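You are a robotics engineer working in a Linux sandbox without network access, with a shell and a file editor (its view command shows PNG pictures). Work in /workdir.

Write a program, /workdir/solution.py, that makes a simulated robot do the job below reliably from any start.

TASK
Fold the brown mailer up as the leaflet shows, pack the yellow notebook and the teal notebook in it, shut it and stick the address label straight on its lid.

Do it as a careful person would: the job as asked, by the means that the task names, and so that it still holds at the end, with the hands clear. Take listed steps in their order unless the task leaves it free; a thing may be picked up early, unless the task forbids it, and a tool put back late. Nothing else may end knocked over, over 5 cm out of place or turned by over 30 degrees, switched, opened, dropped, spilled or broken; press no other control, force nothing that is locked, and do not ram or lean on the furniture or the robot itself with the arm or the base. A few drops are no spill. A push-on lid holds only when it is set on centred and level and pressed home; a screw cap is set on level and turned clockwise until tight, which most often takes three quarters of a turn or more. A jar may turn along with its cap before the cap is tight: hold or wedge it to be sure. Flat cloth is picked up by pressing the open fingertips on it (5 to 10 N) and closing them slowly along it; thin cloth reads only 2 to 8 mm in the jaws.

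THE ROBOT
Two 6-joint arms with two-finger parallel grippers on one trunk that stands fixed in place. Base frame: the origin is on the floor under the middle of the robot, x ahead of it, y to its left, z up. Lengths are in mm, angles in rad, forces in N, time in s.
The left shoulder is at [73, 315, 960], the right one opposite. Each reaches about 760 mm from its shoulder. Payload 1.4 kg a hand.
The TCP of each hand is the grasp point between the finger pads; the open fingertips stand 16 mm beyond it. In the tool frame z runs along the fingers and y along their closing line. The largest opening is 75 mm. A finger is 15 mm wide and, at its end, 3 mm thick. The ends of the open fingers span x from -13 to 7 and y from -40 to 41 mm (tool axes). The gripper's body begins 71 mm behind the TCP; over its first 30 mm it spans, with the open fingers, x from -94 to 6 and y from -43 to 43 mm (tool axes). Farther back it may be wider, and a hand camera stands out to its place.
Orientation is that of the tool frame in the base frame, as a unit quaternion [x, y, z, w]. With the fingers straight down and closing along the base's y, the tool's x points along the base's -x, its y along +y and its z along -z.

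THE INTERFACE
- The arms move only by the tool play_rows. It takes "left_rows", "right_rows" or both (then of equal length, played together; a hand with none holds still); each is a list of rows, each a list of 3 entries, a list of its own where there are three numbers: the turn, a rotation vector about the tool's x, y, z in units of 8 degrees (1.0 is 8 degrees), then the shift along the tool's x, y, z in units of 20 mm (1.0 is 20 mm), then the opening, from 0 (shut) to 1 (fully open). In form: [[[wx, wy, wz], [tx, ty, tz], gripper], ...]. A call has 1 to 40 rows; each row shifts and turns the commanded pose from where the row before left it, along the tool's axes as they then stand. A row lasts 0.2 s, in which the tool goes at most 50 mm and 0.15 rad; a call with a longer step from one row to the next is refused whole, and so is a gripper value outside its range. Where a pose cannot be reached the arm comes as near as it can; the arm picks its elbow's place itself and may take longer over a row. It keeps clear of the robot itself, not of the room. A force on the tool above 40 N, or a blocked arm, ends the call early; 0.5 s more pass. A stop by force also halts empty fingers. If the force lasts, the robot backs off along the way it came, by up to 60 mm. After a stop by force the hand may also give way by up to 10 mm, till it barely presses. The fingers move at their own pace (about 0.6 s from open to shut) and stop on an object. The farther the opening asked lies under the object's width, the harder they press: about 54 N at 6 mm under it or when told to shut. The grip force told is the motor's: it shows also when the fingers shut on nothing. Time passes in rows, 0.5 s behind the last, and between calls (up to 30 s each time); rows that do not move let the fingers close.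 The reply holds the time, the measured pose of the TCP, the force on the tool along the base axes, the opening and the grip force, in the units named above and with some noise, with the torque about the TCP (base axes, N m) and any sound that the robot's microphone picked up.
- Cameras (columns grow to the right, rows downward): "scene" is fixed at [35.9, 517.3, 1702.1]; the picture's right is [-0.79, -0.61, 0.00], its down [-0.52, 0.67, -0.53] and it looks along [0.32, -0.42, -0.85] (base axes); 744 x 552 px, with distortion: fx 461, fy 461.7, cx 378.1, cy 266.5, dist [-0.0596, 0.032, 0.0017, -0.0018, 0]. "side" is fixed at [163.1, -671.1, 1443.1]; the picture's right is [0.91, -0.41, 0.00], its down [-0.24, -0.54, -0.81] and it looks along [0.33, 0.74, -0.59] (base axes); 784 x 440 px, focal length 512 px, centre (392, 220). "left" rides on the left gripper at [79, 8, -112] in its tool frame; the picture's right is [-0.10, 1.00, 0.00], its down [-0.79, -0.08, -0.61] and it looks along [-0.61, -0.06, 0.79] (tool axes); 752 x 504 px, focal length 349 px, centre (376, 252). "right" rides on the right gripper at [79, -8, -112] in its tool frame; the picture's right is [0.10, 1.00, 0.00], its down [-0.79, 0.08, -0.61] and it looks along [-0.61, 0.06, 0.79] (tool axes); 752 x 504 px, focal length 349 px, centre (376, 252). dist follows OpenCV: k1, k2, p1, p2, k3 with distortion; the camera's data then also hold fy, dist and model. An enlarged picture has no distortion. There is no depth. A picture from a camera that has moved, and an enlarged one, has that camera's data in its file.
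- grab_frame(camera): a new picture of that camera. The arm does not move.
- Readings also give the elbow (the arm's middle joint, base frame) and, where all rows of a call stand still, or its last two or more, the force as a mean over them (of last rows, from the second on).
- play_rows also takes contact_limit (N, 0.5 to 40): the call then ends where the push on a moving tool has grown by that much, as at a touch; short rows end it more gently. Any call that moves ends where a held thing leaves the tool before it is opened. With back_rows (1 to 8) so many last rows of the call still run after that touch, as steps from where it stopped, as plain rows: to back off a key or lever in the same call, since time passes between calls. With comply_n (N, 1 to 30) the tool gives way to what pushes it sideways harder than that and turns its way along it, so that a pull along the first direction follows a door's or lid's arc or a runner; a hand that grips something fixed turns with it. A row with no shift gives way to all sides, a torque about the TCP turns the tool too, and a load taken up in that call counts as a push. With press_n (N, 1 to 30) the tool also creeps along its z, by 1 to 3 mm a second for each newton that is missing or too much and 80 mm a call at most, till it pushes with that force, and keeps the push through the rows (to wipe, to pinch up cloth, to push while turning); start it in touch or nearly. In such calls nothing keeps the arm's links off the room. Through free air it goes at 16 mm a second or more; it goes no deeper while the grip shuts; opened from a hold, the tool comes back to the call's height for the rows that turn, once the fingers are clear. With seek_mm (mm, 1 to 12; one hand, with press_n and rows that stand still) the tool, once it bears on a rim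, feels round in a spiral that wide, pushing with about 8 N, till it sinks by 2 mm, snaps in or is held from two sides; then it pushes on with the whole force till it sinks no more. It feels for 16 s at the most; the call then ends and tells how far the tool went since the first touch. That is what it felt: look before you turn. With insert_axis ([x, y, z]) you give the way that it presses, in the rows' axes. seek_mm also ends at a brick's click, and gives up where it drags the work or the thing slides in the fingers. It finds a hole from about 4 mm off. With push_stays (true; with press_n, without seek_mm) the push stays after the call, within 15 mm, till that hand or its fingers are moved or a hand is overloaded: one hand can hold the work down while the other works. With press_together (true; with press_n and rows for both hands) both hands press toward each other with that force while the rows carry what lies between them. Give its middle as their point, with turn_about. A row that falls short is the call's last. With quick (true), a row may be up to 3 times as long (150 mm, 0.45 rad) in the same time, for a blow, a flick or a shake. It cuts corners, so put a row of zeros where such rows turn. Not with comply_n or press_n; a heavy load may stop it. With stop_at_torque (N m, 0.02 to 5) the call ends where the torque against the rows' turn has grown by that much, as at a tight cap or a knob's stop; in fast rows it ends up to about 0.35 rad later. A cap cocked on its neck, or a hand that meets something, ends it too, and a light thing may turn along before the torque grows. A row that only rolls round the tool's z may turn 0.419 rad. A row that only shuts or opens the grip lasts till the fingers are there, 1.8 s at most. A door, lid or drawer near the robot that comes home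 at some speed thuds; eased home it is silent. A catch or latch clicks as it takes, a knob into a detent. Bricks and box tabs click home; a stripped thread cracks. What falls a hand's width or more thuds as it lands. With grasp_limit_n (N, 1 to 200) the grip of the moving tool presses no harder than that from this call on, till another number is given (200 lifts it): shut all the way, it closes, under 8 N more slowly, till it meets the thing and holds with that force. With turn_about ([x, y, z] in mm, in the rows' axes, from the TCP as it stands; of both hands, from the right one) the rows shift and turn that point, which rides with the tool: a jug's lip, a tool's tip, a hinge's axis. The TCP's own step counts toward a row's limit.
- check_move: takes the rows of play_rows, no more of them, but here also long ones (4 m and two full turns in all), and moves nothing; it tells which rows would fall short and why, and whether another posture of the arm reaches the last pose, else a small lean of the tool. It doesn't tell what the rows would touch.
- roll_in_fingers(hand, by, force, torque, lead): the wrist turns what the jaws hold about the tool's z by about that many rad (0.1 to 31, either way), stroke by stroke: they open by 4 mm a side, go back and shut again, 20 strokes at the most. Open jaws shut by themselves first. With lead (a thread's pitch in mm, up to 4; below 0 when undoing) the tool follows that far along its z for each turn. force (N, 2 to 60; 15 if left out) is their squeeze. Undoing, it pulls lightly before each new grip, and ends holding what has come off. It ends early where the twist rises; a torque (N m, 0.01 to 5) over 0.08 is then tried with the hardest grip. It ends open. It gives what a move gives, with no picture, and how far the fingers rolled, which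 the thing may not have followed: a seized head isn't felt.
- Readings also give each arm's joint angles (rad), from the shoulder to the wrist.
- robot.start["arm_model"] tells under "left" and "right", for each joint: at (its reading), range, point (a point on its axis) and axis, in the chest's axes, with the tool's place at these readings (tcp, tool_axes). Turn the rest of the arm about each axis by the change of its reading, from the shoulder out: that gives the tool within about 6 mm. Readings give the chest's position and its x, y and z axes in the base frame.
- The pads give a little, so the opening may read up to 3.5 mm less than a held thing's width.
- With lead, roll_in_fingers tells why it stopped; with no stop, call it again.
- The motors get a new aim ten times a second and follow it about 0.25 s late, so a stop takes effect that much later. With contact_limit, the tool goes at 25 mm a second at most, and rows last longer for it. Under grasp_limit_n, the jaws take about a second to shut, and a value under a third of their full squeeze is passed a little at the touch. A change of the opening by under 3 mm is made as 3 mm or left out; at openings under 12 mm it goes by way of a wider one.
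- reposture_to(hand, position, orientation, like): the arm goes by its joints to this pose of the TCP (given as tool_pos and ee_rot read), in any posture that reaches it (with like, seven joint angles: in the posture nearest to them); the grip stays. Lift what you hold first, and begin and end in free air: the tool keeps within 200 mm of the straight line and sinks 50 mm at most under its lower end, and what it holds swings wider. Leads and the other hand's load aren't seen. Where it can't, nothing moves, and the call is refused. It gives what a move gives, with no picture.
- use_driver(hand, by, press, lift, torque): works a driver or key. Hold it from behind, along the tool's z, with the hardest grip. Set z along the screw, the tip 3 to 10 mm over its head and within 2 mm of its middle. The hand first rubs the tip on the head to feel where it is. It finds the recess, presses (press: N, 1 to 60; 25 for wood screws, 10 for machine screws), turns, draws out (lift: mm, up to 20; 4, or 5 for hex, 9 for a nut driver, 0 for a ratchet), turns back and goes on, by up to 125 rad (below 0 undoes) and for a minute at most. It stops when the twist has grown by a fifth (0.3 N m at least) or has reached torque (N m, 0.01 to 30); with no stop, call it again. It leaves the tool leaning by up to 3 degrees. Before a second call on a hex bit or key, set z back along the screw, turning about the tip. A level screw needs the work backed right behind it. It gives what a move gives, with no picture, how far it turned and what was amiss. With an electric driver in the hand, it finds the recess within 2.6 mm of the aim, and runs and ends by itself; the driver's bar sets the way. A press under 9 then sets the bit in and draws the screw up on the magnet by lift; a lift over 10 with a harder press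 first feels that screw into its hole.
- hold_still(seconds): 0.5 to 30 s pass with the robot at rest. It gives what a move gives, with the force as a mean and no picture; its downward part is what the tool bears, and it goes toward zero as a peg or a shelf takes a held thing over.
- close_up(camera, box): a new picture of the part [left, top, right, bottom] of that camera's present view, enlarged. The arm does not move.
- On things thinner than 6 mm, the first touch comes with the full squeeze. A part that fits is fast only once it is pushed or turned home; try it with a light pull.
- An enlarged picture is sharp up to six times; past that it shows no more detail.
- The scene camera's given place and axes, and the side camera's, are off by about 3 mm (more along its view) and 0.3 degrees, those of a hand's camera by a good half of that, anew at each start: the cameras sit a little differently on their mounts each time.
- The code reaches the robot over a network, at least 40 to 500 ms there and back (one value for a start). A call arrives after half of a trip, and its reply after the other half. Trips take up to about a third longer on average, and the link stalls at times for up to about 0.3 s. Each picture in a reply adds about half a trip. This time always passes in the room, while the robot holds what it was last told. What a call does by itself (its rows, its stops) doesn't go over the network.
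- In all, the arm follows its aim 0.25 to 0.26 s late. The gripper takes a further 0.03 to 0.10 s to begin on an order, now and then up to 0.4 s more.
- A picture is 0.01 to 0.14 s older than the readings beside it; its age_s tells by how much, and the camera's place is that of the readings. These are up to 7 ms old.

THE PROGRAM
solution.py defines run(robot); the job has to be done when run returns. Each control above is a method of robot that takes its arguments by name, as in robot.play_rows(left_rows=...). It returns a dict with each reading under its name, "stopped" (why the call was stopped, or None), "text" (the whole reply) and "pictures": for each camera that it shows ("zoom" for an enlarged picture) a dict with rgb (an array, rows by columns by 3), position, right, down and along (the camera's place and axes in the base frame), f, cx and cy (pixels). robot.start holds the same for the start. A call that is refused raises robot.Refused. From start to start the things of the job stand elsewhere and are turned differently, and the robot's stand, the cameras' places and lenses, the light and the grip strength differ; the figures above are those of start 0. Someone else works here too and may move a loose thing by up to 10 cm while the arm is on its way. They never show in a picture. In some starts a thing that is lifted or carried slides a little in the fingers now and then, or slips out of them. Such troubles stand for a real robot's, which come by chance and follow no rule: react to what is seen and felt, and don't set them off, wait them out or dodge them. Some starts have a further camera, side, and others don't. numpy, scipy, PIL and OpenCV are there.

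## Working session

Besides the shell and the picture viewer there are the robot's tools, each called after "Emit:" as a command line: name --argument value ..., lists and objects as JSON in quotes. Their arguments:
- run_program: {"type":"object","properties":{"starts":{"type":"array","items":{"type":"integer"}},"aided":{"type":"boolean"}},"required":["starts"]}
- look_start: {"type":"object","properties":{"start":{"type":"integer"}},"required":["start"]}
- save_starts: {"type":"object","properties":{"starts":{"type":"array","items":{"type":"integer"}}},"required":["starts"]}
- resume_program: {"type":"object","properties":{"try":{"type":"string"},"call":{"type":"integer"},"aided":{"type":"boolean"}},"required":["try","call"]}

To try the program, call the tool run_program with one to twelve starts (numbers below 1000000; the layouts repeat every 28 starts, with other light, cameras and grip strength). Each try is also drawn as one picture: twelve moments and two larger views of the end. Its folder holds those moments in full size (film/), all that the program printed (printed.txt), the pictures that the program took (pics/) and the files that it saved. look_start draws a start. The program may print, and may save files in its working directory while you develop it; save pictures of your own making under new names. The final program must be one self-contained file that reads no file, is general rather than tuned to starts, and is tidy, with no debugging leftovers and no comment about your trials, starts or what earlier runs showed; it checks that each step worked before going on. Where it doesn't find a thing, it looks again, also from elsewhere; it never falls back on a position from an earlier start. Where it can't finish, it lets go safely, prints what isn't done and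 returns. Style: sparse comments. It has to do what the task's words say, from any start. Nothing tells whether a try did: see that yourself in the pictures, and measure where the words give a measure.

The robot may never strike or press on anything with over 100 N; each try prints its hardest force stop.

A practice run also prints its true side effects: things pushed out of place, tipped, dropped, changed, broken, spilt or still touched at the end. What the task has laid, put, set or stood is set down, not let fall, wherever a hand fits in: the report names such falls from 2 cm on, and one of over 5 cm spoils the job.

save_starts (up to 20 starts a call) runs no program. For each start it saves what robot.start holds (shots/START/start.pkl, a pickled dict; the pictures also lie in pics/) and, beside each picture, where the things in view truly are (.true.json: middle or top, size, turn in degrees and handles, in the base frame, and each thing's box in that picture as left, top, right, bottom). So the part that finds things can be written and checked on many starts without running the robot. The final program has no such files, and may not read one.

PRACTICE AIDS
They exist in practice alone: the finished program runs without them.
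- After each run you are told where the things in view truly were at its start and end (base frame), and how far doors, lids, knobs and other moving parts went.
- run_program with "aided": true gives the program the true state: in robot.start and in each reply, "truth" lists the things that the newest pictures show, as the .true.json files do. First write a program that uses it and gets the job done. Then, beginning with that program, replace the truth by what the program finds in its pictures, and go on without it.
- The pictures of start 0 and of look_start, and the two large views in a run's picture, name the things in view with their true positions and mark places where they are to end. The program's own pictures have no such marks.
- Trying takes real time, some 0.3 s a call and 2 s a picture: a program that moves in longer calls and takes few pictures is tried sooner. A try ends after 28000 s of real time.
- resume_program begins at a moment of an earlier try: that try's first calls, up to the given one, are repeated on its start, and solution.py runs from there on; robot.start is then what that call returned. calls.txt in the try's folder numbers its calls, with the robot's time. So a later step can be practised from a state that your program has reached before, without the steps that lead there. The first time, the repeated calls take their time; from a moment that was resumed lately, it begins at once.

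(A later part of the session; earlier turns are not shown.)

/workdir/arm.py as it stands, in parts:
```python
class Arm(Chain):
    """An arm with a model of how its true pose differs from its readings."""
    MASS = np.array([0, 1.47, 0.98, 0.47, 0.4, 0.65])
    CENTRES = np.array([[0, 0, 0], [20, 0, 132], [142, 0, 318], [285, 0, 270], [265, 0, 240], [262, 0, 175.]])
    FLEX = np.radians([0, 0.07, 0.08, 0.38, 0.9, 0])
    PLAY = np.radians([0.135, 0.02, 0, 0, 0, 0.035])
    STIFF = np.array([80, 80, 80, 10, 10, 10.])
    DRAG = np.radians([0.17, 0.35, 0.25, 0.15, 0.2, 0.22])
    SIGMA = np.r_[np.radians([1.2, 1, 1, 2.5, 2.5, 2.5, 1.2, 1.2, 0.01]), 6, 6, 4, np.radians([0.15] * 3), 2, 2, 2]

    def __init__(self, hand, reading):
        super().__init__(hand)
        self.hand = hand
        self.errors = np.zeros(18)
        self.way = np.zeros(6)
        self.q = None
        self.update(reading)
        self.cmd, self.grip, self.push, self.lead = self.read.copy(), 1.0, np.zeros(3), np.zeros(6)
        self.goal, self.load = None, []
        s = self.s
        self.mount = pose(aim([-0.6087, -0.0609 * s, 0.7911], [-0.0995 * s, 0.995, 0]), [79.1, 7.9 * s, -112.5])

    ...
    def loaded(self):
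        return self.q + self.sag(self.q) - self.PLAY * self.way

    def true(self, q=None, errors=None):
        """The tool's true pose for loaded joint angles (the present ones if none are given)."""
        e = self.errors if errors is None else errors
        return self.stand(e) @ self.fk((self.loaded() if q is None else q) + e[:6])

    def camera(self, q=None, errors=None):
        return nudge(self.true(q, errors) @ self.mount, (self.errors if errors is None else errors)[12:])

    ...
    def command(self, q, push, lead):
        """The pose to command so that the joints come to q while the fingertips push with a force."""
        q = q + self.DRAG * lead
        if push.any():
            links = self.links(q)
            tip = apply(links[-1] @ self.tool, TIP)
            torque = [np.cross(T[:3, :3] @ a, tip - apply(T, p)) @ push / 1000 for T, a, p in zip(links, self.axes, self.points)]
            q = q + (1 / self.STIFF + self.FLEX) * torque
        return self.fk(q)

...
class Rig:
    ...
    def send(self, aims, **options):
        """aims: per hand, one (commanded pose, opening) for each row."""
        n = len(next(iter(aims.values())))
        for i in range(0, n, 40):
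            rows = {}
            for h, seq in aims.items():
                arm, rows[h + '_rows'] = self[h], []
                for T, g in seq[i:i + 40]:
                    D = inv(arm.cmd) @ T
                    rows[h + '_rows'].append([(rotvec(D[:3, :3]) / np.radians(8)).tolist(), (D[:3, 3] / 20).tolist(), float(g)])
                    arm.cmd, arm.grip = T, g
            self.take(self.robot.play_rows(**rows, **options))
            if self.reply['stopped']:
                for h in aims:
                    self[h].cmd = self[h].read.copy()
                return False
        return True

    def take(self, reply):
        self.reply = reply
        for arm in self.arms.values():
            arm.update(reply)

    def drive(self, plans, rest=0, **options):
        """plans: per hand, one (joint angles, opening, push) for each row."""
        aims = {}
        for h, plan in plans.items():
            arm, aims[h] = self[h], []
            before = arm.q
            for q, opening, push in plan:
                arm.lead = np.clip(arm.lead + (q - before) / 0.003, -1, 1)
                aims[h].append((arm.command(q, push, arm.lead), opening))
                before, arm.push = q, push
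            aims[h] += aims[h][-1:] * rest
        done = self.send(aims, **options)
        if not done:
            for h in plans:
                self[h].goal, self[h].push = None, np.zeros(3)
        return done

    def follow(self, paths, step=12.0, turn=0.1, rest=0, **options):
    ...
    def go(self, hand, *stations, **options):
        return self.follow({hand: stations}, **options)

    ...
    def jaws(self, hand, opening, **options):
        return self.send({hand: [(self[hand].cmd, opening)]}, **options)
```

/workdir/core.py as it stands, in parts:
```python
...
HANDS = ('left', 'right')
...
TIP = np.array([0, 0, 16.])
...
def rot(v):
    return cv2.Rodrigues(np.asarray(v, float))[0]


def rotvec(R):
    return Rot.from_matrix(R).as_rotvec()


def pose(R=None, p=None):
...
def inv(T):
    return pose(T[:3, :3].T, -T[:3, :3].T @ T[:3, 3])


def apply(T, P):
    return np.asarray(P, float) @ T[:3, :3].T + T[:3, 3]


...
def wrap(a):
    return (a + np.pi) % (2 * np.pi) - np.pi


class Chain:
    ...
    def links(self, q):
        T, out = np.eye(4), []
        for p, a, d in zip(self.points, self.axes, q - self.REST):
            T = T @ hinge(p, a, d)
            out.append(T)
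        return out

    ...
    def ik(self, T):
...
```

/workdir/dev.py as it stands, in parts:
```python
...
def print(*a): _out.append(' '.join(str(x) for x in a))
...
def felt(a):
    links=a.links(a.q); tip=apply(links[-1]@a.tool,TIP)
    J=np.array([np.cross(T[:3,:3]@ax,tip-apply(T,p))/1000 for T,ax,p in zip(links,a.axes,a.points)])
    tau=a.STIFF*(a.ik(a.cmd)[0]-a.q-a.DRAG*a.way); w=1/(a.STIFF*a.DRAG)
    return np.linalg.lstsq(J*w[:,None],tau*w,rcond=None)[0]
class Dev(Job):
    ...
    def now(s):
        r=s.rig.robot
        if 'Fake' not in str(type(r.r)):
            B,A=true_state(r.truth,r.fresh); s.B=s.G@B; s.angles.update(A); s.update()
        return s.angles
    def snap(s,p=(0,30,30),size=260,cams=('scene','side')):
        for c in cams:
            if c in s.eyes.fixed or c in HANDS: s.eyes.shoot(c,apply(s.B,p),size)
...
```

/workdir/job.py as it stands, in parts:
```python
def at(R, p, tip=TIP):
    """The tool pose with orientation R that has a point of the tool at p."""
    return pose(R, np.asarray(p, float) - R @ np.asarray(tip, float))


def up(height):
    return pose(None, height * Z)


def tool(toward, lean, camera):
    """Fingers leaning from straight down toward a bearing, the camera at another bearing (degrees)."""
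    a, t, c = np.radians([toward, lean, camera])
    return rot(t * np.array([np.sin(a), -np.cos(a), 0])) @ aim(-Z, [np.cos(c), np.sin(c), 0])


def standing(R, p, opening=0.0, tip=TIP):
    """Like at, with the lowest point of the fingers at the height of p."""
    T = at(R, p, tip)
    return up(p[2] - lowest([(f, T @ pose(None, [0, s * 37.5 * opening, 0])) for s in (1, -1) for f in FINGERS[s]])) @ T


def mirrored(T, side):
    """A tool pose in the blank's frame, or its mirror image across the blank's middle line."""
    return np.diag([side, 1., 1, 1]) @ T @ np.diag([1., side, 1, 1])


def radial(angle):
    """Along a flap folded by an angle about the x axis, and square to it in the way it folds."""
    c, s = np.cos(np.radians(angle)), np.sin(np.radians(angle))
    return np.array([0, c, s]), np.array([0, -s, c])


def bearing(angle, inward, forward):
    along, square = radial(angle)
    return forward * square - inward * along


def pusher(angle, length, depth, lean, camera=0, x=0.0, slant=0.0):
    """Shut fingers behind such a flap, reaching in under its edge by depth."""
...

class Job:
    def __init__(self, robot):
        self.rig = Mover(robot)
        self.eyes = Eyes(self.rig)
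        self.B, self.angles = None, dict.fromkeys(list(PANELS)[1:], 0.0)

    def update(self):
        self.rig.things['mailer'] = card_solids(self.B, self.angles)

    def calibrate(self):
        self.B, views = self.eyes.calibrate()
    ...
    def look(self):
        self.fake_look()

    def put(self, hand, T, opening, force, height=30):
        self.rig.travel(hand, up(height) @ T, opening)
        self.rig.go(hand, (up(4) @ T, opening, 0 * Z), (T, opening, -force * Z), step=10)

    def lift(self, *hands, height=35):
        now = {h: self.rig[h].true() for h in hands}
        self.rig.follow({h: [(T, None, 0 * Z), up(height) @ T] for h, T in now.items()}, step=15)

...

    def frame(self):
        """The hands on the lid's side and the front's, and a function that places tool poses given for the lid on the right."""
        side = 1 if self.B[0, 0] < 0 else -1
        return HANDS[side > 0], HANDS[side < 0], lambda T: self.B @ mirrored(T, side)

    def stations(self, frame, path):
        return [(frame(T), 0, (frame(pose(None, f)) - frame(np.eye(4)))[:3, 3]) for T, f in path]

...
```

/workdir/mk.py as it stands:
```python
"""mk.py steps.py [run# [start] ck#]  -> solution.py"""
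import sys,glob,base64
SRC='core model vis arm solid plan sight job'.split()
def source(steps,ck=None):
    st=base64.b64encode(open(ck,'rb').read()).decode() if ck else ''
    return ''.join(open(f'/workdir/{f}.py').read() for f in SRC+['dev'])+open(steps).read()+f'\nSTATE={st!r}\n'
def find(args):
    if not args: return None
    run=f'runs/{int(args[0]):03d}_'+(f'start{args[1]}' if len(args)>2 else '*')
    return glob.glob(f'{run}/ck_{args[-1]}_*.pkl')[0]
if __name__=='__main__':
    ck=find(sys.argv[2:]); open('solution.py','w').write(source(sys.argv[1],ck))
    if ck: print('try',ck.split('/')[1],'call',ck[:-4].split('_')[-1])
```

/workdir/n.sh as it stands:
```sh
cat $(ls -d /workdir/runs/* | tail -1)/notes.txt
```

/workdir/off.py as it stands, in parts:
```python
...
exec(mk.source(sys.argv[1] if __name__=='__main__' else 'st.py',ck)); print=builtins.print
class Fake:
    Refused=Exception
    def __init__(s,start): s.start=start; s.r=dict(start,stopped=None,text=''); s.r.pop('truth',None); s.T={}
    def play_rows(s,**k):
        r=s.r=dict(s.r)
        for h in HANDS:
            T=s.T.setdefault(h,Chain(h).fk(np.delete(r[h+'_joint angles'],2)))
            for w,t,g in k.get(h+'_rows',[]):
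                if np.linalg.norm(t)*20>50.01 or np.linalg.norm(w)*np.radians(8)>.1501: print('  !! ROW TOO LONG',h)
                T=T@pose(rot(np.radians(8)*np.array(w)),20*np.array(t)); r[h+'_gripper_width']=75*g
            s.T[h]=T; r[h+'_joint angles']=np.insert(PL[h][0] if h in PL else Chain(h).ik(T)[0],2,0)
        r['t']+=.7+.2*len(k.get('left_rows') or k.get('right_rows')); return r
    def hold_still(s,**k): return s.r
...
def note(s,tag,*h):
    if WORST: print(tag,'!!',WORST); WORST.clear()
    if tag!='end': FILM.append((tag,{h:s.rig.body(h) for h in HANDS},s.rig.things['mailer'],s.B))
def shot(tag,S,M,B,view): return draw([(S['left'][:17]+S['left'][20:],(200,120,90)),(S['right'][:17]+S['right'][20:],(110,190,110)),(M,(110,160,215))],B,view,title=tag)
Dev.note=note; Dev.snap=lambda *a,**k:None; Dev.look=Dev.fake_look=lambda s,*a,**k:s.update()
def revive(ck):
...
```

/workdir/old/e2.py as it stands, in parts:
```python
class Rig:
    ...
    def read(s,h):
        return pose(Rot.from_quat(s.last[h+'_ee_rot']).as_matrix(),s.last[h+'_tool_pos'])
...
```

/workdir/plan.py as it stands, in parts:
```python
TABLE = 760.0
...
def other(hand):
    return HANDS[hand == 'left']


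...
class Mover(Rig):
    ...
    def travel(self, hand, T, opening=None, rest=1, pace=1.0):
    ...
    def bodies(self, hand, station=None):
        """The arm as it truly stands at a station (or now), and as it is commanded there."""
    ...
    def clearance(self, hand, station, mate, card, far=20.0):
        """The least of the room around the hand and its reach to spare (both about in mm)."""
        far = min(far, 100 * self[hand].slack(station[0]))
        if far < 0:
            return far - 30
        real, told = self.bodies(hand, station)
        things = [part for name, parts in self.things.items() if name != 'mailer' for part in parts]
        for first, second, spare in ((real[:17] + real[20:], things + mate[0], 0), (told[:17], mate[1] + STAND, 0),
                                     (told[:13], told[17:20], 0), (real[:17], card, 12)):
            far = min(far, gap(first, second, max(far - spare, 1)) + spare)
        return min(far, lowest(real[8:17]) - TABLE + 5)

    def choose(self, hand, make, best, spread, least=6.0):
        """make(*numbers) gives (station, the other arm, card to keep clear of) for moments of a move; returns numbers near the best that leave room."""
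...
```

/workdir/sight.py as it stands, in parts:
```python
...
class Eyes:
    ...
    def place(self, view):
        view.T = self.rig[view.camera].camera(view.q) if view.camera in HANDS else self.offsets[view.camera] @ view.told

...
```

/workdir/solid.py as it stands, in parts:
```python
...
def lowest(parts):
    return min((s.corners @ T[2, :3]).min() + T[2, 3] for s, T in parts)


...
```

```bash
cd /workdir
python - <<'E'
s=open('arm.py').read()
s=s.replace("""                for h in aims:
                    self[h].cmd = self[h].read.copy()
                return False""","""                for arm in self.arms.values():
                    arm.cmd, arm.goal, arm.push = arm.read.copy(), None, np.zeros(3)
                return False""")
s=s.replace("""        done = self.send(aims, **options)
        if not done:
            for h in plans:
                self[h].goal, self[h].push = None, np.zeros(3)
        return done
""","""        return self.send(aims, **options)
""")
s=s.replace("self.goal, self.load = None, []","self.goal, self.load, self.tip = None, [], TIP").replace("tip = apply(links[-1] @ self.tool, TIP)","tip = apply(links[-1] @ self.tool, self.tip)")
s=s.replace("    SIGMA = np.r_","    tip = TIP  #DEV\n    SIGMA = np.r_")
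open('arm.py','w').write(s)
E
cat > st.py <<'E'
STEPS=['calibrate','fake_survey','x0','x1']
def x0(s):
    rig=s.rig; H='right'; place=lambda T:s.B@T
    st=lambda x,tilt,g,F:(place(at(tool(-90,tilt,0),[x,-39.5,1.5],[0,-37.5*0-37.5*np.sign(-tool(0,0,0)[1,1])*(1 if g else 0.93),16])),g,-F*Z)
    mate=rig.bodies('left')
    x,top=rig.choose(H,lambda x,top:[(st(x,t,1,22),mate,[]) for t in (0,top)],[45,30],[25,6])
    a=rig[H]; side=np.sign(tool(0,0,0)[1,1]); a.tip=np.array([0,22*side,16])
    s.put(H,st(x,-2.5,1,0)[0],1,24); s.note('down',H)
    rig.jaws(H,0,grasp_limit_n=14); s.note('shut',H); s.snap((40,-70,10),100,['side']); print(rig.reply[H+'_grasp_force'])
    a.tip=np.array([0,45*side,16])
    for t in (3,10,20,top):
        rig.go(H,st(x,t,0,22),turn=.06); s.note(f'tilt {t:.0f}',H)
    s.snap((40,-70,10),100,['side'])
    rig.go(H,st(x,top,1,5)); a.tip=TIP; rig.go(H,(up(50)@st(x,top,1,0)[0],1,0*Z),grasp_limit_n=200); s.note('off',H); s.now()
Dev.x0=x0
def x1(s):
    rig=s.rig; H,P='right','left'; place=lambda T:s.B@T
    frame=lambda T:place(pose(rot(Z*np.pi),[-35,-62.5,0])@T); Rf=frame(np.eye(4))[:3,:3]; a=rig[P]
    lean=lambda A:np.interp(A,[20,70,140],[35,25,30]); depth=lambda A:10
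    st=lambda A,N,R,d=0:s.stations(frame,[(pusher(A,48,depth(A),lean(A),0,0,10),bearing(A,N,R)-d*Z)])[0]
    mates=[rig.bodies(P,st(*x)) for x in ((168,0,10),(15,0,7),(50,2,8),(90,0,10),(130,0,10))]
    hold=lambda toward,lean,cam,x,y:(place(standing(tool(toward,lean,cam),[x,y,1.5])),0,-22*Z)
    x=rig.choose(H,lambda *x:[(hold(*x),m,[]) for m in mates],[180,25,-45,-20,15],[90,20,70,15,12],-50)
    s.put(H, hold(*x)[0], 0, 22); s.now()
    def say(tag):
        t=apply(inv(frame(np.eye(4)))@a.true(),TIP); A=s.now()['front']; al,sq=radial(A); F=felt(a)@Rf
        print(tag,'angle',A,'tip rho',round(t@al,1),'off',round(t@sq,1),'N',round(-F@al,1),'R',round(F@sq,1),'M',round(F@sq*min(t@al,48)/1000,2),s.B[:2,3],-a.force@Rf@sq//1)
    back=lambda d,h:frame(pose(None,[0,d,h]))@inv(frame(np.eye(4)))@st(12,0,0)[0]
    rig.travel(P,back(20,20),0); rig.go(P,back(20,0),back(0,0)); say(12)
    R=0
    for A,N in ((25,0),(40,0),(50,0),(60,0),(75,0),(90,0),(105,0),(120,0),(135,0),(150,0),(160,0),(168,0)):
        R=np.clip(felt(a)@Rf@radial(s.angles['front'])[1],3,11 if A<140 else 20)
        rig.go(P,st(A,N,R),step=8); say(A)
        if A in (40,90,135,168): s.snap((0,-50,30),160,['side'])
    for A,k in ((160,.6),(140,.3),(120,.1),(100,0),(75,0)):
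        rig.go(P,st(A,0,R*k),step=12); say(A)
    s.lift(P,H,height=50); s.note('end'); s.look()
Dev.x1=x1
E
F=1:8:4 python off.py st.py 28 2 | grep -v angle; python mk.py st.py 28 2
```

```text
choose right [45. 30.] 19.7
44.6
off !! {'right slack': 5.5}
== x0 0.3s cpu, t=112
choose right [226.5  19.4 -25.2 -23.6  12.2] 20.0
end !! {'cmd stand': -5.3, 'left stand': -1.1}
== x1 0.8s cpu, t=143
try 028_start15 call 50
```

```bash
cd /workdir && sed -i 's/\[35,25,30\]); depth=lambda A:10/[18,22,30]); depth=lambda A:np.interp(A,[30,60],[8,10])/; s/((25,0),(40,0),(50,0)/((13,5),(25,5),(40,4),(50,2)/; s/\[45,30\],\[25,6\]/[55,28],[25,4]/' st.py && python off.py st.py 28 2 | grep -v angle; python mk.py st.py 28 2
```

```text
choose right [55. 28.] 20.0
44.6
== x0 0.2s cpu, t=112
choose right [214.8  26.6 -50.  -27.8  11.7] 20.0
== x1 1.2s cpu, t=145
try 028_start15 call 50
```

Emit:
resume_program --try "028_start15" --call 50 --aided true

```text
start 15: the program ran to its end; ended at 153 s after 42 calls; force stops 0; side effects: none; picture: runs/031_start15/film.png
truly, at the start (base frame, mm): brown mailer middle [396.0, -33.0, 761.0], turned -106.0 degrees; yellow notebook middle [515.0, 329.0, 815.0], turned 0.0 degrees; brown mailer inside top [400.0, -34.0, 763.0], turned -106.0 degrees; teal notebook middle [502.0, 274.0, 815.0], turned 0.0 degrees; address label middle [568.0, -345.0, 835.0], turned -91.0 degrees; brown mailer right front ear middle [280.0, -127.0, 761.0], turned to -0.0 degrees (shut 90.0, open 0.0); brown mailer right outer wall middle [362.0, -151.0, 761.0], turned to 0.0 degrees (shut 90.0, open 0.0); brown mailer right wall top middle [355.0, -177.0, 761.0], turned to 0.0 degrees (shut 90.0, open 0.0); brown mailer left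 front ear middle [347.0, 108.0, 761.0], turned to -0.0 degrees (shut 90.0, open 0.0); brown mailer front wall middle [313.0, -9.0, 761.0], turned to 0.0 degrees (shut 90.0, open 0.0); brown mailer right inner wall middle [347.0, -203.0, 761.0], turned to 0.0 degrees (shut 90.0, open 0.0); brown mailer left inner wall middle [444.0, 137.0, 761.0], turned to 0.0 degrees (shut 90.0, open 0.0); brown mailer left wall top middle [437.0, 111.0, 761.0], turned to 0.0 degrees (shut 90.0, open 0.0); brown mailer left outer wall middle [429.0, 85.0, 761.0], turned to 0.0 degrees (shut 90.0, open 0.0); brown mailer right back ear middle [444.0, -174.0, 761.0], turned to 0.0 degrees (shut 90.0, open 0.0); brown mailer back wall middle [479.0, -57.0, 761.0], turned to -0.0 degrees (shut 90.0, open 0.0)
truly, at the end (base frame, mm): brown mailer middle [391.0, -30.0, 761.0], turned -106.0 degrees; yellow notebook middle [515.0, 329.0, 815.0], turned 0.0 degrees; brown mailer inside top [395.0, -31.0, 763.0], turned -106.0 degrees; teal notebook middle [502.0, 274.0, 815.0], turned 0.0 degrees; address label middle [568.0, -345.0, 835.0], turned -91.0 degrees; brown mailer back wall middle [475.0, -54.0, 761.0], turned to -0.0 degrees (shut 90.0, open 0.0); brown mailer front wall middle [308.0, -6.0, 762.0], turned to 0.0 degrees (shut 90.0, open 0.0); brown mailer left outer wall middle [425.0, 88.0, 762.0], turned to 0.1 degrees (shut 90.0, open 0.0); brown mailer left front ear middle [343.0, 111.0, 762.0], turned to 0.1 degrees (shut 90.0, open 0.0); brown mailer left back ear middle [507.0, 64.0, 762.0], turned to 0.0 degrees (shut 90.0, open 0.0); brown mailer right outer wall middle [357.0, -148.0, 762.0], turned to 0.0 degrees (shut 90.0, open 0.0); brown mailer left wall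 top middle [433.0, 114.0, 762.0], turned to -0.0 degrees (shut 90.0, open 0.0); brown mailer right back ear middle [439.0, -171.0, 762.0], turned to 0.0 degrees (shut 90.0, open 0.0); brown mailer lid middle [556.0, -77.0, 761.0], turned to 0.0 degrees (shut 90.0, open 0.0); brown mailer right wall top middle [350.0, -174.0, 762.0], turned to -0.0 degrees (shut 90.0, open 0.0); brown mailer left inner wall middle [440.0, 140.0, 762.0], turned to -0.0 degrees (shut 90.0, open 0.0)
truly, parts that move: brown mailer right front ear turns from 90 (shut) to 0 (open) degrees: -0 at the start, -0 to -0 on the way, 0 at the end; brown mailer right outer wall turns from 90 (shut) to 0 (open) degrees: 0 at the start, 0 to 0 on the way, 0 at the end; brown mailer right wall top turns from 90 (shut) to 0 (open) degrees: 0 at the start, 0 to 0 on the way, -0 at the end; brown mailer left front ear turns from 90 (shut) to 0 (open) degrees: -0 at the start, -0 to 0.1 on the way, 0.1 at the end; brown mailer front wall turns from 90 (shut) to 0 (open) degrees: 0 at the start, 0 to 7.4 on the way, 0 at the end; brown mailer right inner wall turns from 90 (shut) to 0 (open) degrees: 0 at the start, 0 to 0 on the way, -0 at the end; brown mailer left inner wall turns from 90 (shut) to 0 (open) degrees: 0 at the start, 0 to 0 on the way, -0 at the end; brown mailer left wall top turns from 90 (shut) to 0 (open) degrees: 0 at the start, 0 to 0 on the way, -0 at the end
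```

```bash
cd /workdir && sh n.sh
```

```text
== x0
choose right [55. 28.] 20.0
down #52 t=103 B=(396.6,-34.6,-105.9)  |r e=[ 2.9 -1.1  0.1] F=[ -0.5  -2.6 -26.7] w=75
shut #53 t=108 B=(395.6,-34.3,-105.9)  |r e=[ 2.5 -0.8  0. ] F=[ -0.5  -2.6 -26.6] w=72
13.0
tilt 3 #55 t=110 B=(395.6,-34.3,-105.9) front=7 |r e=[ 1.7 -2.3 -0.1] F=[ -0.8  -5.3 -24.2] w=72
tilt 10 #56 t=112 B=(394.6,-33.6,-105.9) front=0 |r e=[-0.3  3.9 -0.3] F=[ -1.   -5.2 -24.3] w=56
tilt 20 #57 t=113 B=(393.6,-32.5,-105.9)  |r e=[-2.1 11.5 -5.8] F=[ -1.2  -4.9 -21.2] w=33
tilt 28 #58 t=115 B=(390.7,-30.9,-106.1)  |r e=[ -4.2  22.1 -15.5] F=[ -1.1  -4.8 -19.7] w=0
off #61 t=118 B=(391.7,-31.3,-106.0)  |r e=[ 1.3  0.1 -1.2] F=[-0.2  0.4  1.2] w=75
done 23s #62 t=119 B=(391.7,-31.3,-106.0) 
== x1
choose right [229.1  30.  -23.  -18.5  11.9] 20.0
12 angle 0.1 tip rho 48.5 off -0.2 N -0.1 R 0.2 M 0.01 [391.7 -31.3] -2.0
13 angle 0.1 tip rho 44.9 off 2.0 N 5.2 R 2.3 M 0.1 [391.7 -31.3] 3.0
25 angle 0.0 tip rho 2.6 off 36.2 N -0.0 R 0.8 M 0.0 [391.7 -31.3] 1.0
40 angle 0.0 tip rho 3.2 off 40.0 N -0.5 R 0.7 M 0.0 [391.7 -31.3] 0.0
50 angle 0.0 tip rho 4.4 off 40.8 N -0.5 R 1.0 M 0.0 [391.7 -31.3] 4.0
60 angle 0.0 tip rho 1.7 off 43.4 N -0.1 R 0.3 M 0.0 [391.7 -31.3] 1.0
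75 angle 0.0 tip rho -9.3 off 49.5 N 0.4 R -0.3 M 0.0 [391.7 -31.3] 1.0
90 angle 0.0 tip rho -14.2 off 48.2 N -0.4 R 1.3 M -0.02 [391.7 -31.3] -1.0
105 angle 0.0 tip rho -19.7 off 42.9 N 0.0 R 0.3 M -0.01 [391.7 -31.3] -1.0
120 angle 0.0 tip rho -25.1 off 37.3 N 0.6 R -0.4 M 0.01 [391.7 -31.3] -1.0
135 angle 0.0 tip rho -27.0 off 25.8 N -0.1 R 0.7 M -0.02 [391.7 -31.3] 2.0
150 angle 0.0 tip rho -26.6 off 12.9 N -0.8 R 1.6 M -0.04 [391.7 -31.3] -2.0
160 angle 0.0 tip rho -25.3 off 4.2 N -0.2 R 0.3 M -0.01 [391.7 -31.3] -2.0
168 angle 0.0 tip rho -25.1 off 2.4 N 1.7 R -2.6 M 0.07 [391.7 -31.3] -5.0
160 angle 0.0 tip rho -29.4 off 8.4 N 0.1 R 0.5 M -0.01 [391.7 -31.3] 3.0
140 angle 0.0 tip rho -26.4 off 23.8 N 0.0 R 0.1 M -0.0 [391.7 -31.3] 0.0
120 angle 0.0 tip rho -17.3 off 33.7 N -0.3 R -0.1 M 0.0 [391.7 -31.3] 2.0
100 angle 0.0 tip rho -4.1 off 37.0 N -0.1 R 0.0 M -0.0 [391.7 -31.3] -1.0
75 angle 0.0 tip rho 14.1 off 35.0 N 0.3 R -0.1 M -0.0 [391.7 -31.3] 1.0
end #89 t=151 B=(391.7,-31.3,-106.0) 
done 36s #92 t=153 B=(391.7,-31.3,-106.0) 
```

```bash
cd /workdir && python - <<'E'
s=open('st.py').read()
s=s.replace("STEPS=['calibrate','fake_survey','x0','x1']","STEPS=['calibrate','fake_survey','x0(22)','x0(30)','x0(40)','x1']").replace("def x0(s):\n","def x0(s,lim):\n    if s.now()['front']>8: return\n").replace("grasp_limit_n=14","grasp_limit_n=lim").replace("(3,10,20,top)","(2,5,8,11,15,20,top)").replace("turn=.06","turn=.03").replace("def x1(s):\n","def x1(s):\n    if s.now()['front']<5: return\n")
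open('st.py','w').write(s)
E
python mk.py st.py 28 2
```

```text
try 028_start15 call 50
```

Emit:
resume_program --try "028_start15" --call 50 --aided true

```text
start 15: the program ran to its end; ended at 161 s after 47 calls; force stops 0; side effects: none; picture: runs/032_start15/film.png
truly, at the start (base frame, mm): brown mailer middle [396.0, -33.0, 761.0], turned -106.0 degrees; yellow notebook middle [515.0, 329.0, 815.0], turned 0.0 degrees; brown mailer inside top [400.0, -34.0, 763.0], turned -106.0 degrees; teal notebook middle [502.0, 274.0, 815.0], turned 0.0 degrees; address label middle [568.0, -345.0, 835.0], turned -91.0 degrees; brown mailer right front ear middle [280.0, -127.0, 761.0], turned to -0.0 degrees (shut 90.0, open 0.0); brown mailer right outer wall middle [362.0, -151.0, 761.0], turned to 0.0 degrees (shut 90.0, open 0.0); brown mailer right wall top middle [355.0, -177.0, 761.0], turned to 0.0 degrees (shut 90.0, open 0.0); brown mailer left front ear middle [347.0, 108.0, 761.0], turned to -0.0 degrees (shut 90.0, open 0.0); brown mailer front wall middle [313.0, -9.0, 761.0], turned to 0.0 degrees (shut 90.0, open 0.0); brown mailer right inner wall middle [347.0, -203.0, 761.0], turned to 0.0 degrees (shut 90.0, open 0.0); brown mailer left inner wall middle [444.0, 137.0, 761.0], turned to 0.0 degrees (shut 90.0, open 0.0); brown mailer left wall top middle [437.0, 111.0, 761.0], turned to 0.0 degrees (shut 90.0, open 0.0); brown mailer left outer wall middle [429.0, 85.0, 761.0], turned to 0.0 degrees (shut 90.0, open 0.0); brown mailer right back ear middle [444.0, -174.0, 761.0], turned to 0.0 degrees (shut 90.0, open 0.0); brown mailer back wall middle [479.0, -57.0, 761.0], turned to -0.0 degrees (shut 90.0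, open 0.0)
truly, at the end (base frame, mm): brown mailer middle [413.0, -39.0, 761.0], turned -110.0 degrees; yellow notebook middle [515.0, 329.0, 815.0], turned 0.0 degrees; brown mailer inside top [416.0, -40.0, 763.0], turned -110.0 degrees; teal notebook middle [502.0, 274.0, 815.0], turned 0.0 degrees; address label middle [568.0, -345.0, 835.0], turned -91.0 degrees; brown mailer front wall middle [333.0, -10.0, 769.0], turned to 18.4 degrees (shut 90.0, open 0.0); brown mailer back wall middle [494.0, -69.0, 762.0], turned to 0.0 degrees (shut 90.0, open 0.0); brown mailer left front ear middle [375.0, 105.0, 769.0], turned to 0.0 degrees (shut 90.0, open 0.0); brown mailer left outer wall middle [455.0, 76.0, 762.0], turned to 0.1 degrees (shut 90.0, open 0.0); brown mailer left back ear middle [535.0, 47.0, 762.0], turned to 0.1 degrees (shut 90.0, open 0.0); brown mailer left wall top middle [464.0, 102.0, 762.0], turned to -0.0 degrees (shut 90.0, open 0.0); brown mailer right outer wall middle [371.0, -154.0, 762.0], turned to 0.3 degrees (shut 90.0, open 0.0); brown mailer right back ear middle [451.0, -183.0, 762.0], turned to 0.1 degrees (shut 90.0, open 0.0); brown mailer left inner wall middle [473.0, 127.0, 762.0], turned to -0.0 degrees (shut 90.0, open 0.0); brown mailer lid middle [574.0, -98.0, 762.0], turned to -0.0 degrees (shut 90.0, open 0.0); brown mailer right front ear middle [292.0, -125.0, 769.0], turned to -0.0 degrees (shut 90.0, open 0.0)
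truly, parts that move: brown mailer right front ear turns from 90 (shut) to 0 (open) degrees: -0 at the start, -0 to -0 on the way, -0 at the end; brown mailer right outer wall turns from 90 (shut) to 0 (open) degrees: 0 at the start, 0 to 0.3 on the way, 0.3 at the end; brown mailer right wall top turns from 90 (shut) to 0 (open) degrees: 0 at the start, 0 to 0 on the way, -0 at the end; brown mailer left front ear turns from 90 (shut) to 0 (open) degrees: -0 at the start, -0 to -0 on the way, 0 at the end; brown mailer front wall turns from 90 (shut) to 0 (open) degrees: 0 at the start, 0 to 44.6 on the way, 18.4 at the end; brown mailer right inner wall turns from 90 (shut) to 0 (open) degrees: 0 at the start, 0 to 0 on the way, -0 at the end; brown mailer left inner wall turns from 90 (shut) to 0 (open) degrees: 0 at the start, 0 to 0 on the way, -0 at the end; brown mailer left wall top turns from 90 (shut) to 0 (open) degrees: 0 at the start, 0 to 0 on the way, -0 at the end
```

```bash
cd /workdir && sh n.sh
```

```text
== x0(22)
choose right [55. 28.] 20.0
down #52 t=103 B=(396.6,-34.6,-105.9)  |r e=[ 1.1 -1.   0.9] F=[ -0.4  -2.4 -27.7] w=75
shut #53 t=108 B=(395.6,-34.3,-105.9)  |r e=[ 2.7 -1.4  0.1] F=[ -0.5  -2.6 -26.9] w=72
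17.4
tilt 2 #55 t=111 B=(395.6,-34.3,-105.9) front=7 |r e=[ 1.8 -3.8  0.7] F=[ -0.7  -5.1 -25.5] w=71
tilt 5 #56 t=112 B=(395.6,-34.3,-105.9) front=11 |r e=[ 1.5 -2.9  0.7] F=[ -0.8  -5.1 -25. ] w=71
tilt 8 #57 t=114 B=(395.6,-34.3,-105.9) front=15 |r e=[ 1.7 -2.5  0.5] F=[ -0.9  -5.2 -24.3] w=71
tilt 11 #58 t=115 B=(395.6,-34.3,-105.9) front=19 |r e=[ 0.8 -2.   0.5] F=[ -0.9  -4.9 -24. ] w=70
tilt 15 #59 t=116 B=(395.6,-34.3,-105.9) front=26 |r e=[ 1.2 -1.4  0.6] F=[ -1.   -4.6 -23.6] w=68
tilt 20 #60 t=118 B=(395.6,-34.3,-105.9) front=32 |r e=[-0.1 -1.6  0.5] F=[ -0.9  -4.3 -23.6] w=64
tilt 28 #61 t=119 B=(395.6,-33.9,-106.0) front=11 |r e=[-1.1  3.8 -8. ] F=[ -1.   -3.1 -19.8] w=35
off #64 t=123 B=(396.6,-33.9,-106.0)  |r e=[ 0.5 -0.4 -1.6] F=[-0.3  0.4  1.2] w=75
done 29s #65 t=124 B=(396.6,-33.9,-106.0) 
== x0(30)
done 1s #66 t=125 B=(396.6,-33.9,-106.0) 
== x0(40)
done 1s #67 t=126 B=(396.6,-33.9,-106.0) 
== x1
choose right [214.8  26.6 -50.  -27.8  11.7] 20.0
12 angle 10.8 tip rho 63.6 off -12.5 N 6.5 R -5.9 M -0.28 [396.6 -33.9] -6.0
13 angle 11.3 tip rho 43.5 off -1.3 N 7.1 R 0.7 M 0.03 [397.6 -34.3] -1.0
25 angle 14.5 tip rho 44.9 off -1.6 N 5.2 R 3.0 M 0.13 [397.6 -34.3] 3.0
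40 angle 22.5 tip rho 44.9 off -1.1 N 3.0 R 4.9 M 0.22 [397.6 -34.3] 5.0
50 angle 29.7 tip rho 44.4 off 0.4 N 4.4 R 5.3 M 0.24 [397.6 -34.3] 5.0
60 angle 34.7 tip rho 44.6 off 0.6 N 5.2 R 5.9 M 0.26 [397.6 -34.3] 8.0
75 angle 42.3 tip rho 40.0 off 4.5 N 6.4 R 5.8 M 0.23 [402.6 -36.5] 6.0
90 angle 44.6 tip rho 38.6 off 4.9 N 8.6 R 5.8 M 0.22 [408.4 -38.4] 10.0
105 angle 32.2 tip rho 38.1 off 2.1 N 14.5 R 1.9 M 0.07 [413.  -40.2] 1.0
120 angle 10.8 tip rho 43.7 off -2.7 N 13.0 R -2.6 M -0.12 [413.2 -40.2] -3.0
135 angle 5.1 tip rho 43.3 off -3.4 N 15.8 R -9.1 M -0.39 [413.2 -40. ] -12.0
150 angle 5.1 tip rho 43.3 off -4.2 N 19.1 R -16.3 M -0.71 [413.2 -40. ] -19.0
160 angle 5.0 tip rho 43.9 off -5.4 N 21.3 R -21.0 M -0.92 [413.2 -40. ] -25.0
168 angle 5.0 tip rho 43.9 off -5.9 N 23.1 R -25.4 M -1.11 [413.2 -40.4] -28.0
160 angle 5.0 tip rho 43.4 off -4.8 N 21.8 R -21.1 M -0.92 [413.2 -40.4] -23.0
140 angle 5.2 tip rho 43.6 off -4.0 N 16.2 R -10.5 M -0.46 [413.2 -40.4] -11.0
120 angle 6.6 tip rho 43.9 off -2.9 N 9.5 R -1.0 M -0.05 [413.2 -40.4] 1.0
100 angle 20.5 tip rho 44.4 off -2.7 N 5.6 R 2.5 M 0.11 [413.2 -40.4] 3.0
75 angle 29.4 tip rho 44.9 off -2.9 N 2.1 R 2.8 M 0.13 [413.2 -40.4] 1.0
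end #94 t=159 B=(413.2,-40.4,-109.9) front=18
done 40s #97 t=161 B=(413.2,-40.4,-109.9) 
```

```bash
cd /workdir && cp st.py st_front.py && cat > st.py <<'E'
STEPS=['calibrate','fake_survey','x0']
def x0(s):
    rig=s.rig; H='right'; a=rig[H]
    def lag():
        D=inv(a.read)@a.cmd; return '%.0f mm %.2f rad'%(np.linalg.norm(D[:3,3]),np.linalg.norm(rotvec(D[:3,:3]))),np.degrees(a.ik(a.cmd)[0]-a.q),a.force
    for R,d,V in ((tool(0,0,0),-Z,20),(tool(200,35,-60),-Z,20),(tool(0,0,0),Y*-1,25),(tool(0,0,0),X,25)):
        T=s.B@standing(R,[40,-90 if d[2] else -150,1.5 if d[2] else -1.5]); s.put(H,T,0,V,height=20); last=None
        for k in range(1,12):
            if not rig.go(H,(T,0,-V*Z+(s.B[:3,:3]@d)*k*(2 if d[2] else 1.5))): print('stop at',k,last); break
            last=lag()
            if abs(a.force[2])>37: print('no stop',last); break
        else: print('no stop',last)
        s.lift(H)
Dev.x0=x0
E
sed -i 's/-90 if d\[2\] else -150,1.5 if d\[2\] else -1.5/0 if d[2] else 300,1.5 if d[2] else -1.5/; s/standing(R,\[40,0 if/standing(R,[40 if d[2] else 150,0 if/; s/else 300,/else -135,/' st.py; python off.py st.py 28 2 | tail -3; python mk.py st.py 28 2
```

```text
no stop ('131 mm 0.50 rad', array([-1.2,  6.6,  7.6, 14. ,  5.6, -0.4]), array([2.3, 0.7, 1.2]))
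end !! {'cmd stand': -26.9}
== x0 1.1s cpu, t=173
try 028_start15 call 50
```

```bash
cd /workdir && sed -i 's/(tool(0,0,0),Y\*-1,25)/(tool(0,0,0),Y,25)/' st.py; python off.py st.py 28 2 | tail -3; python mk.py st.py 28 2
```

```text
no stop ('131 mm 0.50 rad', array([-1.2,  6.6,  7.6, 14. ,  5.6, -0.4]), array([2.3, 0.7, 1.2]))
end !! {'cmd stand': -25.8}
== x0 1.0s cpu, t=173
try 028_start15 call 50
```

Emit:
resume_program --try "028_start15" --call 50 --aided true

```text
start 15: the program ran to its end; ended at 161 s after 50 calls; force stops 1, the hardest at 41 N; side effects: none; picture: runs/033_start15/film.png
truly, at the start (base frame, mm): brown mailer middle [396.0, -33.0, 761.0], turned -106.0 degrees; yellow notebook middle [515.0, 329.0, 815.0], turned 0.0 degrees; brown mailer inside top [400.0, -34.0, 763.0], turned -106.0 degrees; teal notebook middle [502.0, 274.0, 815.0], turned 0.0 degrees; address label middle [568.0, -345.0, 835.0], turned -91.0 degrees; brown mailer right front ear middle [280.0, -127.0, 761.0], turned to -0.0 degrees (shut 90.0, open 0.0); brown mailer right outer wall middle [362.0, -151.0, 761.0], turned to 0.0 degrees (shut 90.0, open 0.0); brown mailer right wall top middle [355.0, -177.0, 761.0], turned to 0.0 degrees (shut 90.0, open 0.0); brown mailer left front ear middle [347.0, 108.0, 761.0], turned to -0.0 degrees (shut 90.0, open 0.0); brown mailer front wall middle [313.0, -9.0, 761.0], turned to 0.0 degrees (shut 90.0, open 0.0); brown mailer right inner wall middle [347.0, -203.0, 761.0], turned to 0.0 degrees (shut 90.0, open 0.0); brown mailer left inner wall middle [444.0, 137.0, 761.0], turned to 0.0 degrees (shut 90.0, open 0.0); brown mailer left wall top middle [437.0, 111.0, 761.0],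 turned to 0.0 degrees (shut 90.0, open 0.0); brown mailer left outer wall middle [429.0, 85.0, 761.0], turned to 0.0 degrees (shut 90.0, open 0.0); brown mailer right back ear middle [444.0, -174.0, 761.0], turned to 0.0 degrees (shut 90.0, open 0.0); brown mailer back wall middle [479.0, -57.0, 761.0], turned to -0.0 degrees (shut 90.0, open 0.0)
truly, at the end (base frame, mm): brown mailer middle [394.0, -31.0, 762.0], turned -106.0 degrees; yellow notebook middle [515.0, 329.0, 815.0], turned 0.0 degrees; brown mailer inside top [398.0, -33.0, 763.0], turned -106.0 degrees; teal notebook middle [502.0, 274.0, 815.0], turned 0.0 degrees; address label middle [568.0, -345.0, 835.0], turned -91.0 degrees; brown mailer right front ear middle [278.0, -125.0, 762.0], turned to 0.0 degrees (shut 90.0, open 0.0); brown mailer right outer wall middle [360.0, -149.0, 762.0], turned to 0.0 degrees (shut 90.0, open 0.0); brown mailer front wall middle [311.0, -8.0, 762.0], turned to 0.0 degrees (shut 90.0, open 0.0); brown mailer right wall top middle [353.0, -175.0, 762.0], turned to -0.0 degrees (shut 90.0, open 0.0); brown mailer right inner wall middle [345.0, -201.0, 762.0], turned to -0.0 degrees (shut 90.0, open 0.0); brown mailer right back ear middle [442.0, -173.0, 762.0], turned to 0.0 degrees (shut 90.0, open 0.0); brown mailer left front ear middle [346.0, 110.0, 762.0], turned to 0.0 degrees (shut 90.0, open 0.0); brown mailer back wall middle [477.0, -55.0, 762.0], turned to -0.0 degrees (shut 90.0, open 0.0); brown mailer left outer wall middle [428.0, 86.0, 762.0], turned to 0.0 degrees (shut 90.0, open 0.0); brown mailer left wall top middle [436.0, 113.0, 762.0], turned to -0.0 degrees (shut 90.0, open 0.0); brown mailer right lid wing middle [532.0, -180.0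, 762.0], turned to 0.0 degrees (shut 90.0, open 0.0)
truly, parts that move: brown mailer right front ear turns from 90 (shut) to 0 (open) degrees: -0 at the start, -0 to -0 on the way, 0 at the end; brown mailer right outer wall turns from 90 (shut) to 0 (open) degrees: 0 at the start, 0 to 0 on the way, 0 at the end; brown mailer right wall top turns from 90 (shut) to 0 (open) degrees: 0 at the start, 0 to 0 on the way, -0 at the end; brown mailer left front ear turns from 90 (shut) to 0 (open) degrees: -0 at the start, -0 to -0 on the way, 0 at the end; brown mailer front wall turns from 90 (shut) to 0 (open) degrees: 0 at the start, 0 to 0 on the way, 0 at the end; brown mailer right inner wall turns from 90 (shut) to 0 (open) degrees: 0 at the start, 0 to 0 on the way, -0 at the end; brown mailer left inner wall turns from 90 (shut) to 0 (open) degrees: 0 at the start, 0 to 0 on the way, 0 at the end; brown mailer left wall top turns from 90 (shut) to 0 (open) degrees: 0 at the start, 0 to 0 on the way, -0 at the end
```

```bash
cd /workdir && sh n.sh
```

```text
== x0
  [61] stopped in r .. ol passed its limit at 41 N (the readings are from after the stop); the commanded pose is now the measured one
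stop at 9 ('90 mm 0.12 rad', array([  0.2,   9.7,   4.4, -10.3,  -5.8,  -0. ]), array([-2.2, -1. , 36.5]))
no stop ('119 mm 0.42 rad', array([-0.1,  7.3,  5. , -2.8, 22.6, -5.4]), array([ 0.8, -2.5, 37.2]))
no stop ('82 mm 0.32 rad', array([-2.9, -2.6, -2.6, -6.7, 14. , -2.1]), array([-15.8,   3.9,  -0.8]))
  [93] right hand o .. ched as far as the arm can: row 1 (row 1: the arm would meet the robot's body; short by 12.0 mm and 0.052 rad)
  [94] right hand o .. ched as far as the arm can: row 1 (row 1: the arm would meet the robot's body; short by 13.0 mm and 0.052 rad)
  [95] right hand o .. ched as far as the arm can: row 1 (row 1: the arm would meet the robot's body; short by 13.0 mm and 0.052 rad)
  [96] right hand o .. ched as far as the arm can: row 1 (row 1: the arm would meet the robot's body; short by 13.0 mm and 0.052 rad)
  [97] right hand o .. ched as far as the arm can: row 1 (row 1: the arm would meet the robot's body; short by 12.0 mm and 0.052 rad)
  [98] right hand o .. ched as far as the arm can: row 1 (row 1: the arm would meet the robot's body; short by 13.0 mm and 0.052 rad)
no stop ('85 mm 0.33 rad', array([-1.1, -0.3,  2.6, 15.4,  6. , -0.4]), array([-0.3,  0.1,  0. ]))
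done 46s #100 t=161 B=(394.6,-32.9,-106.0) 
```

```bash
cd /workdir
python - <<'E'
s=open('arm.py').read()
s=s.replace('''    def camera(self''','''    def bent(self):
        """The tool's true pose while it bears on something."""
        return self.true(self.loaded() - self.FLEX * self.STIFF * (self.ik(self.cmd)[0] - self.q - self.DRAG * self.way))

    def camera(self''')
open('arm.py','w').write(s)
s=open('plan.py').read()
s=s.replace('''        return min(far, lowest(real[8:17]) - TABLE + 5)''','''        twist = np.linalg.norm(rotvec(real[8][1][:3, :3].T @ told[8][1][:3, :3]))
        return min(far, lowest(real[8:17]) - TABLE + 5, 200 * (0.42 - twist))''')
open('plan.py','w').write(s)
s=open('job.py').read()
a=s.index('def mirrored('); b=s.index('def radial(')
s=s[:a]+'''def station(frame, T, opening=0.0, push=0 * Z):
    """A tool pose and its push, given in a frame that may be a mirror image."""
    return frame @ T @ np.diag([1, np.sign(np.linalg.det(frame)), 1, 1]), opening, frame[:3, :3] @ push


FRONT, BACK, SIDE = pose(rot(Z * np.pi), -62.5 * Y), pose(None, 62.5 * Y), pose(rot(-Z * np.pi / 2), 98.2 * X)


'''+s[b:]
a=s.index('    def frame(self)')
s=s[:a]+'''    def frame(self, side):
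        return self.B @ np.diag([side, 1., 1, 1])

    def hold(self, hand, frame, mates, best, spread, push):
        """Presses shut fingers on the card, clear of the other arm's coming postures."""
        card = self.rig.things['mailer'][1:]
        way = lambda x, y, *turn: station(frame, standing(tool(*turn), [x, y, 1.5]), 0, push)
        found = way(*self.rig.choose(hand, lambda *x: [(way(*x), mate, []) for mate in mates], best, spread))
        self.put(hand, found[0], 0, -push[2])
        self.rig.go(hand, found)

    def sweep(self, hand, frame, way, angle, end, force, most, step=16):
        """Pushes a flap round its crease; way(angle, force) is the station there. Returns the angle and force reached."""
        arm = self.rig[hand]
        for _ in range(int((end - angle) / step) + 5):
            target = min(angle + step, end)
            if not self.rig.go(hand, way(target, force), step=7):
                break
            goal, tip = (apply(inv(frame) @ T, TIP) for T in (arm.goal, arm.bent()))
            lag = np.degrees(wrap(np.arctan2(goal[2], goal[1]) - np.arctan2(tip[2], tip[1])))
            self.note(f'sweep {target:.0f} lag {lag:.0f} rho {np.hypot(*tip[1:]):.0f}/{np.hypot(*goal[1:]):.0f} R {force:.1f}')  #DEV
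            angle, force = target - lag, np.clip(force + 0.002 * lag * np.hypot(*goal[1:]), 0, most)
            if target == end and lag < 3:
                break
        return angle, force

    def pry_front(self):
        """One finger stands on the floor while the other squeezes the wall's edge and tips it up."""
        rig, hand, frame = self.rig, HANDS[self.side > 0], self.frame(self.side)
        way = lambda x, tilt, opening=0, force=22: station(frame, at(tool(-90, tilt, 0), [x, -39.5, 1.5], [0, 2.5 * (not opening) - 37.5, 16]), opening, -force * Z)
        x, top = rig.choose(hand, lambda x, top: [(way(x, tilt), rig.bodies(other(hand)), []) for tilt in (0, top)], [55, 28], [25, 4])
        rig[hand].tip = TIP - 22 * self.side * Y
        self.put(hand, way(x, -2.5, 1)[0], 1, 24)
        rig.jaws(hand, 0, grasp_limit_n=29)
        rig[hand].tip = TIP - 45 * self.side * Y
        rig.go(hand, way(x, top), turn=0.03)
        self.note('pried', hand)  #DEV
        rig.go(hand, way(x, top, 1, 5))
        rig[hand].tip = TIP
        self.lift(hand, height=50)

    def fold_front(self):
        rig, hand, frame = self.rig, HANDS[self.side < 0], self.frame(self.side) @ FRONT
        start = self.angles['front']
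        depth = np.clip(48 * np.sin(np.radians(start)) - 3, 4, 12)

        def way(angle, force, inward=None, away=0 * Z):
            T = pusher(angle, 48, np.interp(angle, [60, 90], [depth, 10]), np.interp(angle, [20, 140], [18, 30]), 0, 35, 8)
            return station(frame, pose(None, away) @ T, 0, bearing(angle, np.interp(angle, [25, 60], [5, 0]) if inward is None else inward, force))

        mates = [rig.bodies(hand, way(angle, 7)) for angle in (168, 20, 50, 90, 130)]
        self.hold(other(hand), self.frame(self.side), mates, [-25, 15, 200, 20, -45], [10, 12, 90, 20, 70], np.array([0, -4.5, -27]))
        rig.travel(hand, way(start, 0, 0, [0, 12, 20])[0], 0)
        rig.go(hand, way(start, 0, 0, [0, 12, 0]), way(start, 0), step=5)
        self.note('touch', hand, other(hand))  #DEV
        self.sweep(hand, frame, way, start, 168, 6, 12)
        rig.go(hand, way(140, 2), way(110, 0), way(70, 0), way(70, 0, 0, [0, 15, 40]), step=15)
        self.lift(other(hand), height=60)
        self.look()
'''
s=s.replace("        self.B, self.angles = None,","        self.side = 1\n        self.B, self.angles = None,").replace("class Job:\n","class Job:\n    side = 1  #DEV\n")
open('job.py','w').write(s)
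E
cat > st.py <<'E'
STEPS=['calibrate','fake_survey','pry_front','look','fold_front']
E
cat > q.py <<'E'
import sys; sys.argv=['x']
from off import *
print(tool(0,0,0), tool(-90,20,0))
E
python q.py; sed -i "s/Dev.note=note;/Dev.now=lambda s:s.angles; Dev.note=note;/" off.py; cat >> off.py <<'E'
E
python - <<'E'
s=open('/workdir/off.py').read()
s=s.replace("Dev.look=Dev.fake_look=lambda s,*a,**k:s.update()","Dev.look=Dev.fake_look=lambda s,*a,**k:(s.angles.update(FAKE.pop(0) if FAKE else {}),s.update())").replace("class Fake:","FAKE=globals().get('FAKE',[])\nArm.bent=lambda a:a.goal if a.goal is not None else a.true()\nclass Fake:")
open('/workdir/off.py','w').write(s)
E
echo "FAKE=[{'front':15},{'front':88}]" >> st.py; python off.py st.py 28 2 | tail; python mk.py st.py 28 2
```

```text
[[ 1.  0.  0.]
 [ 0. -1.  0.]
 [ 0.  0. -1.]] [[ 1.  -0.   0. ]
 [ 0.  -0.9 -0.3]
 [ 0.   0.3 -0.9]]
choose right [55. 28.] 20.0
== pry_front 0.3s cpu, t=112
== look 0.0s cpu, t=112
choose right [-20.2  20.9 222.9  18.7 -39.1] 20.0
== fold_front 1.2s cpu, t=140
try 028_start15 call 50
```

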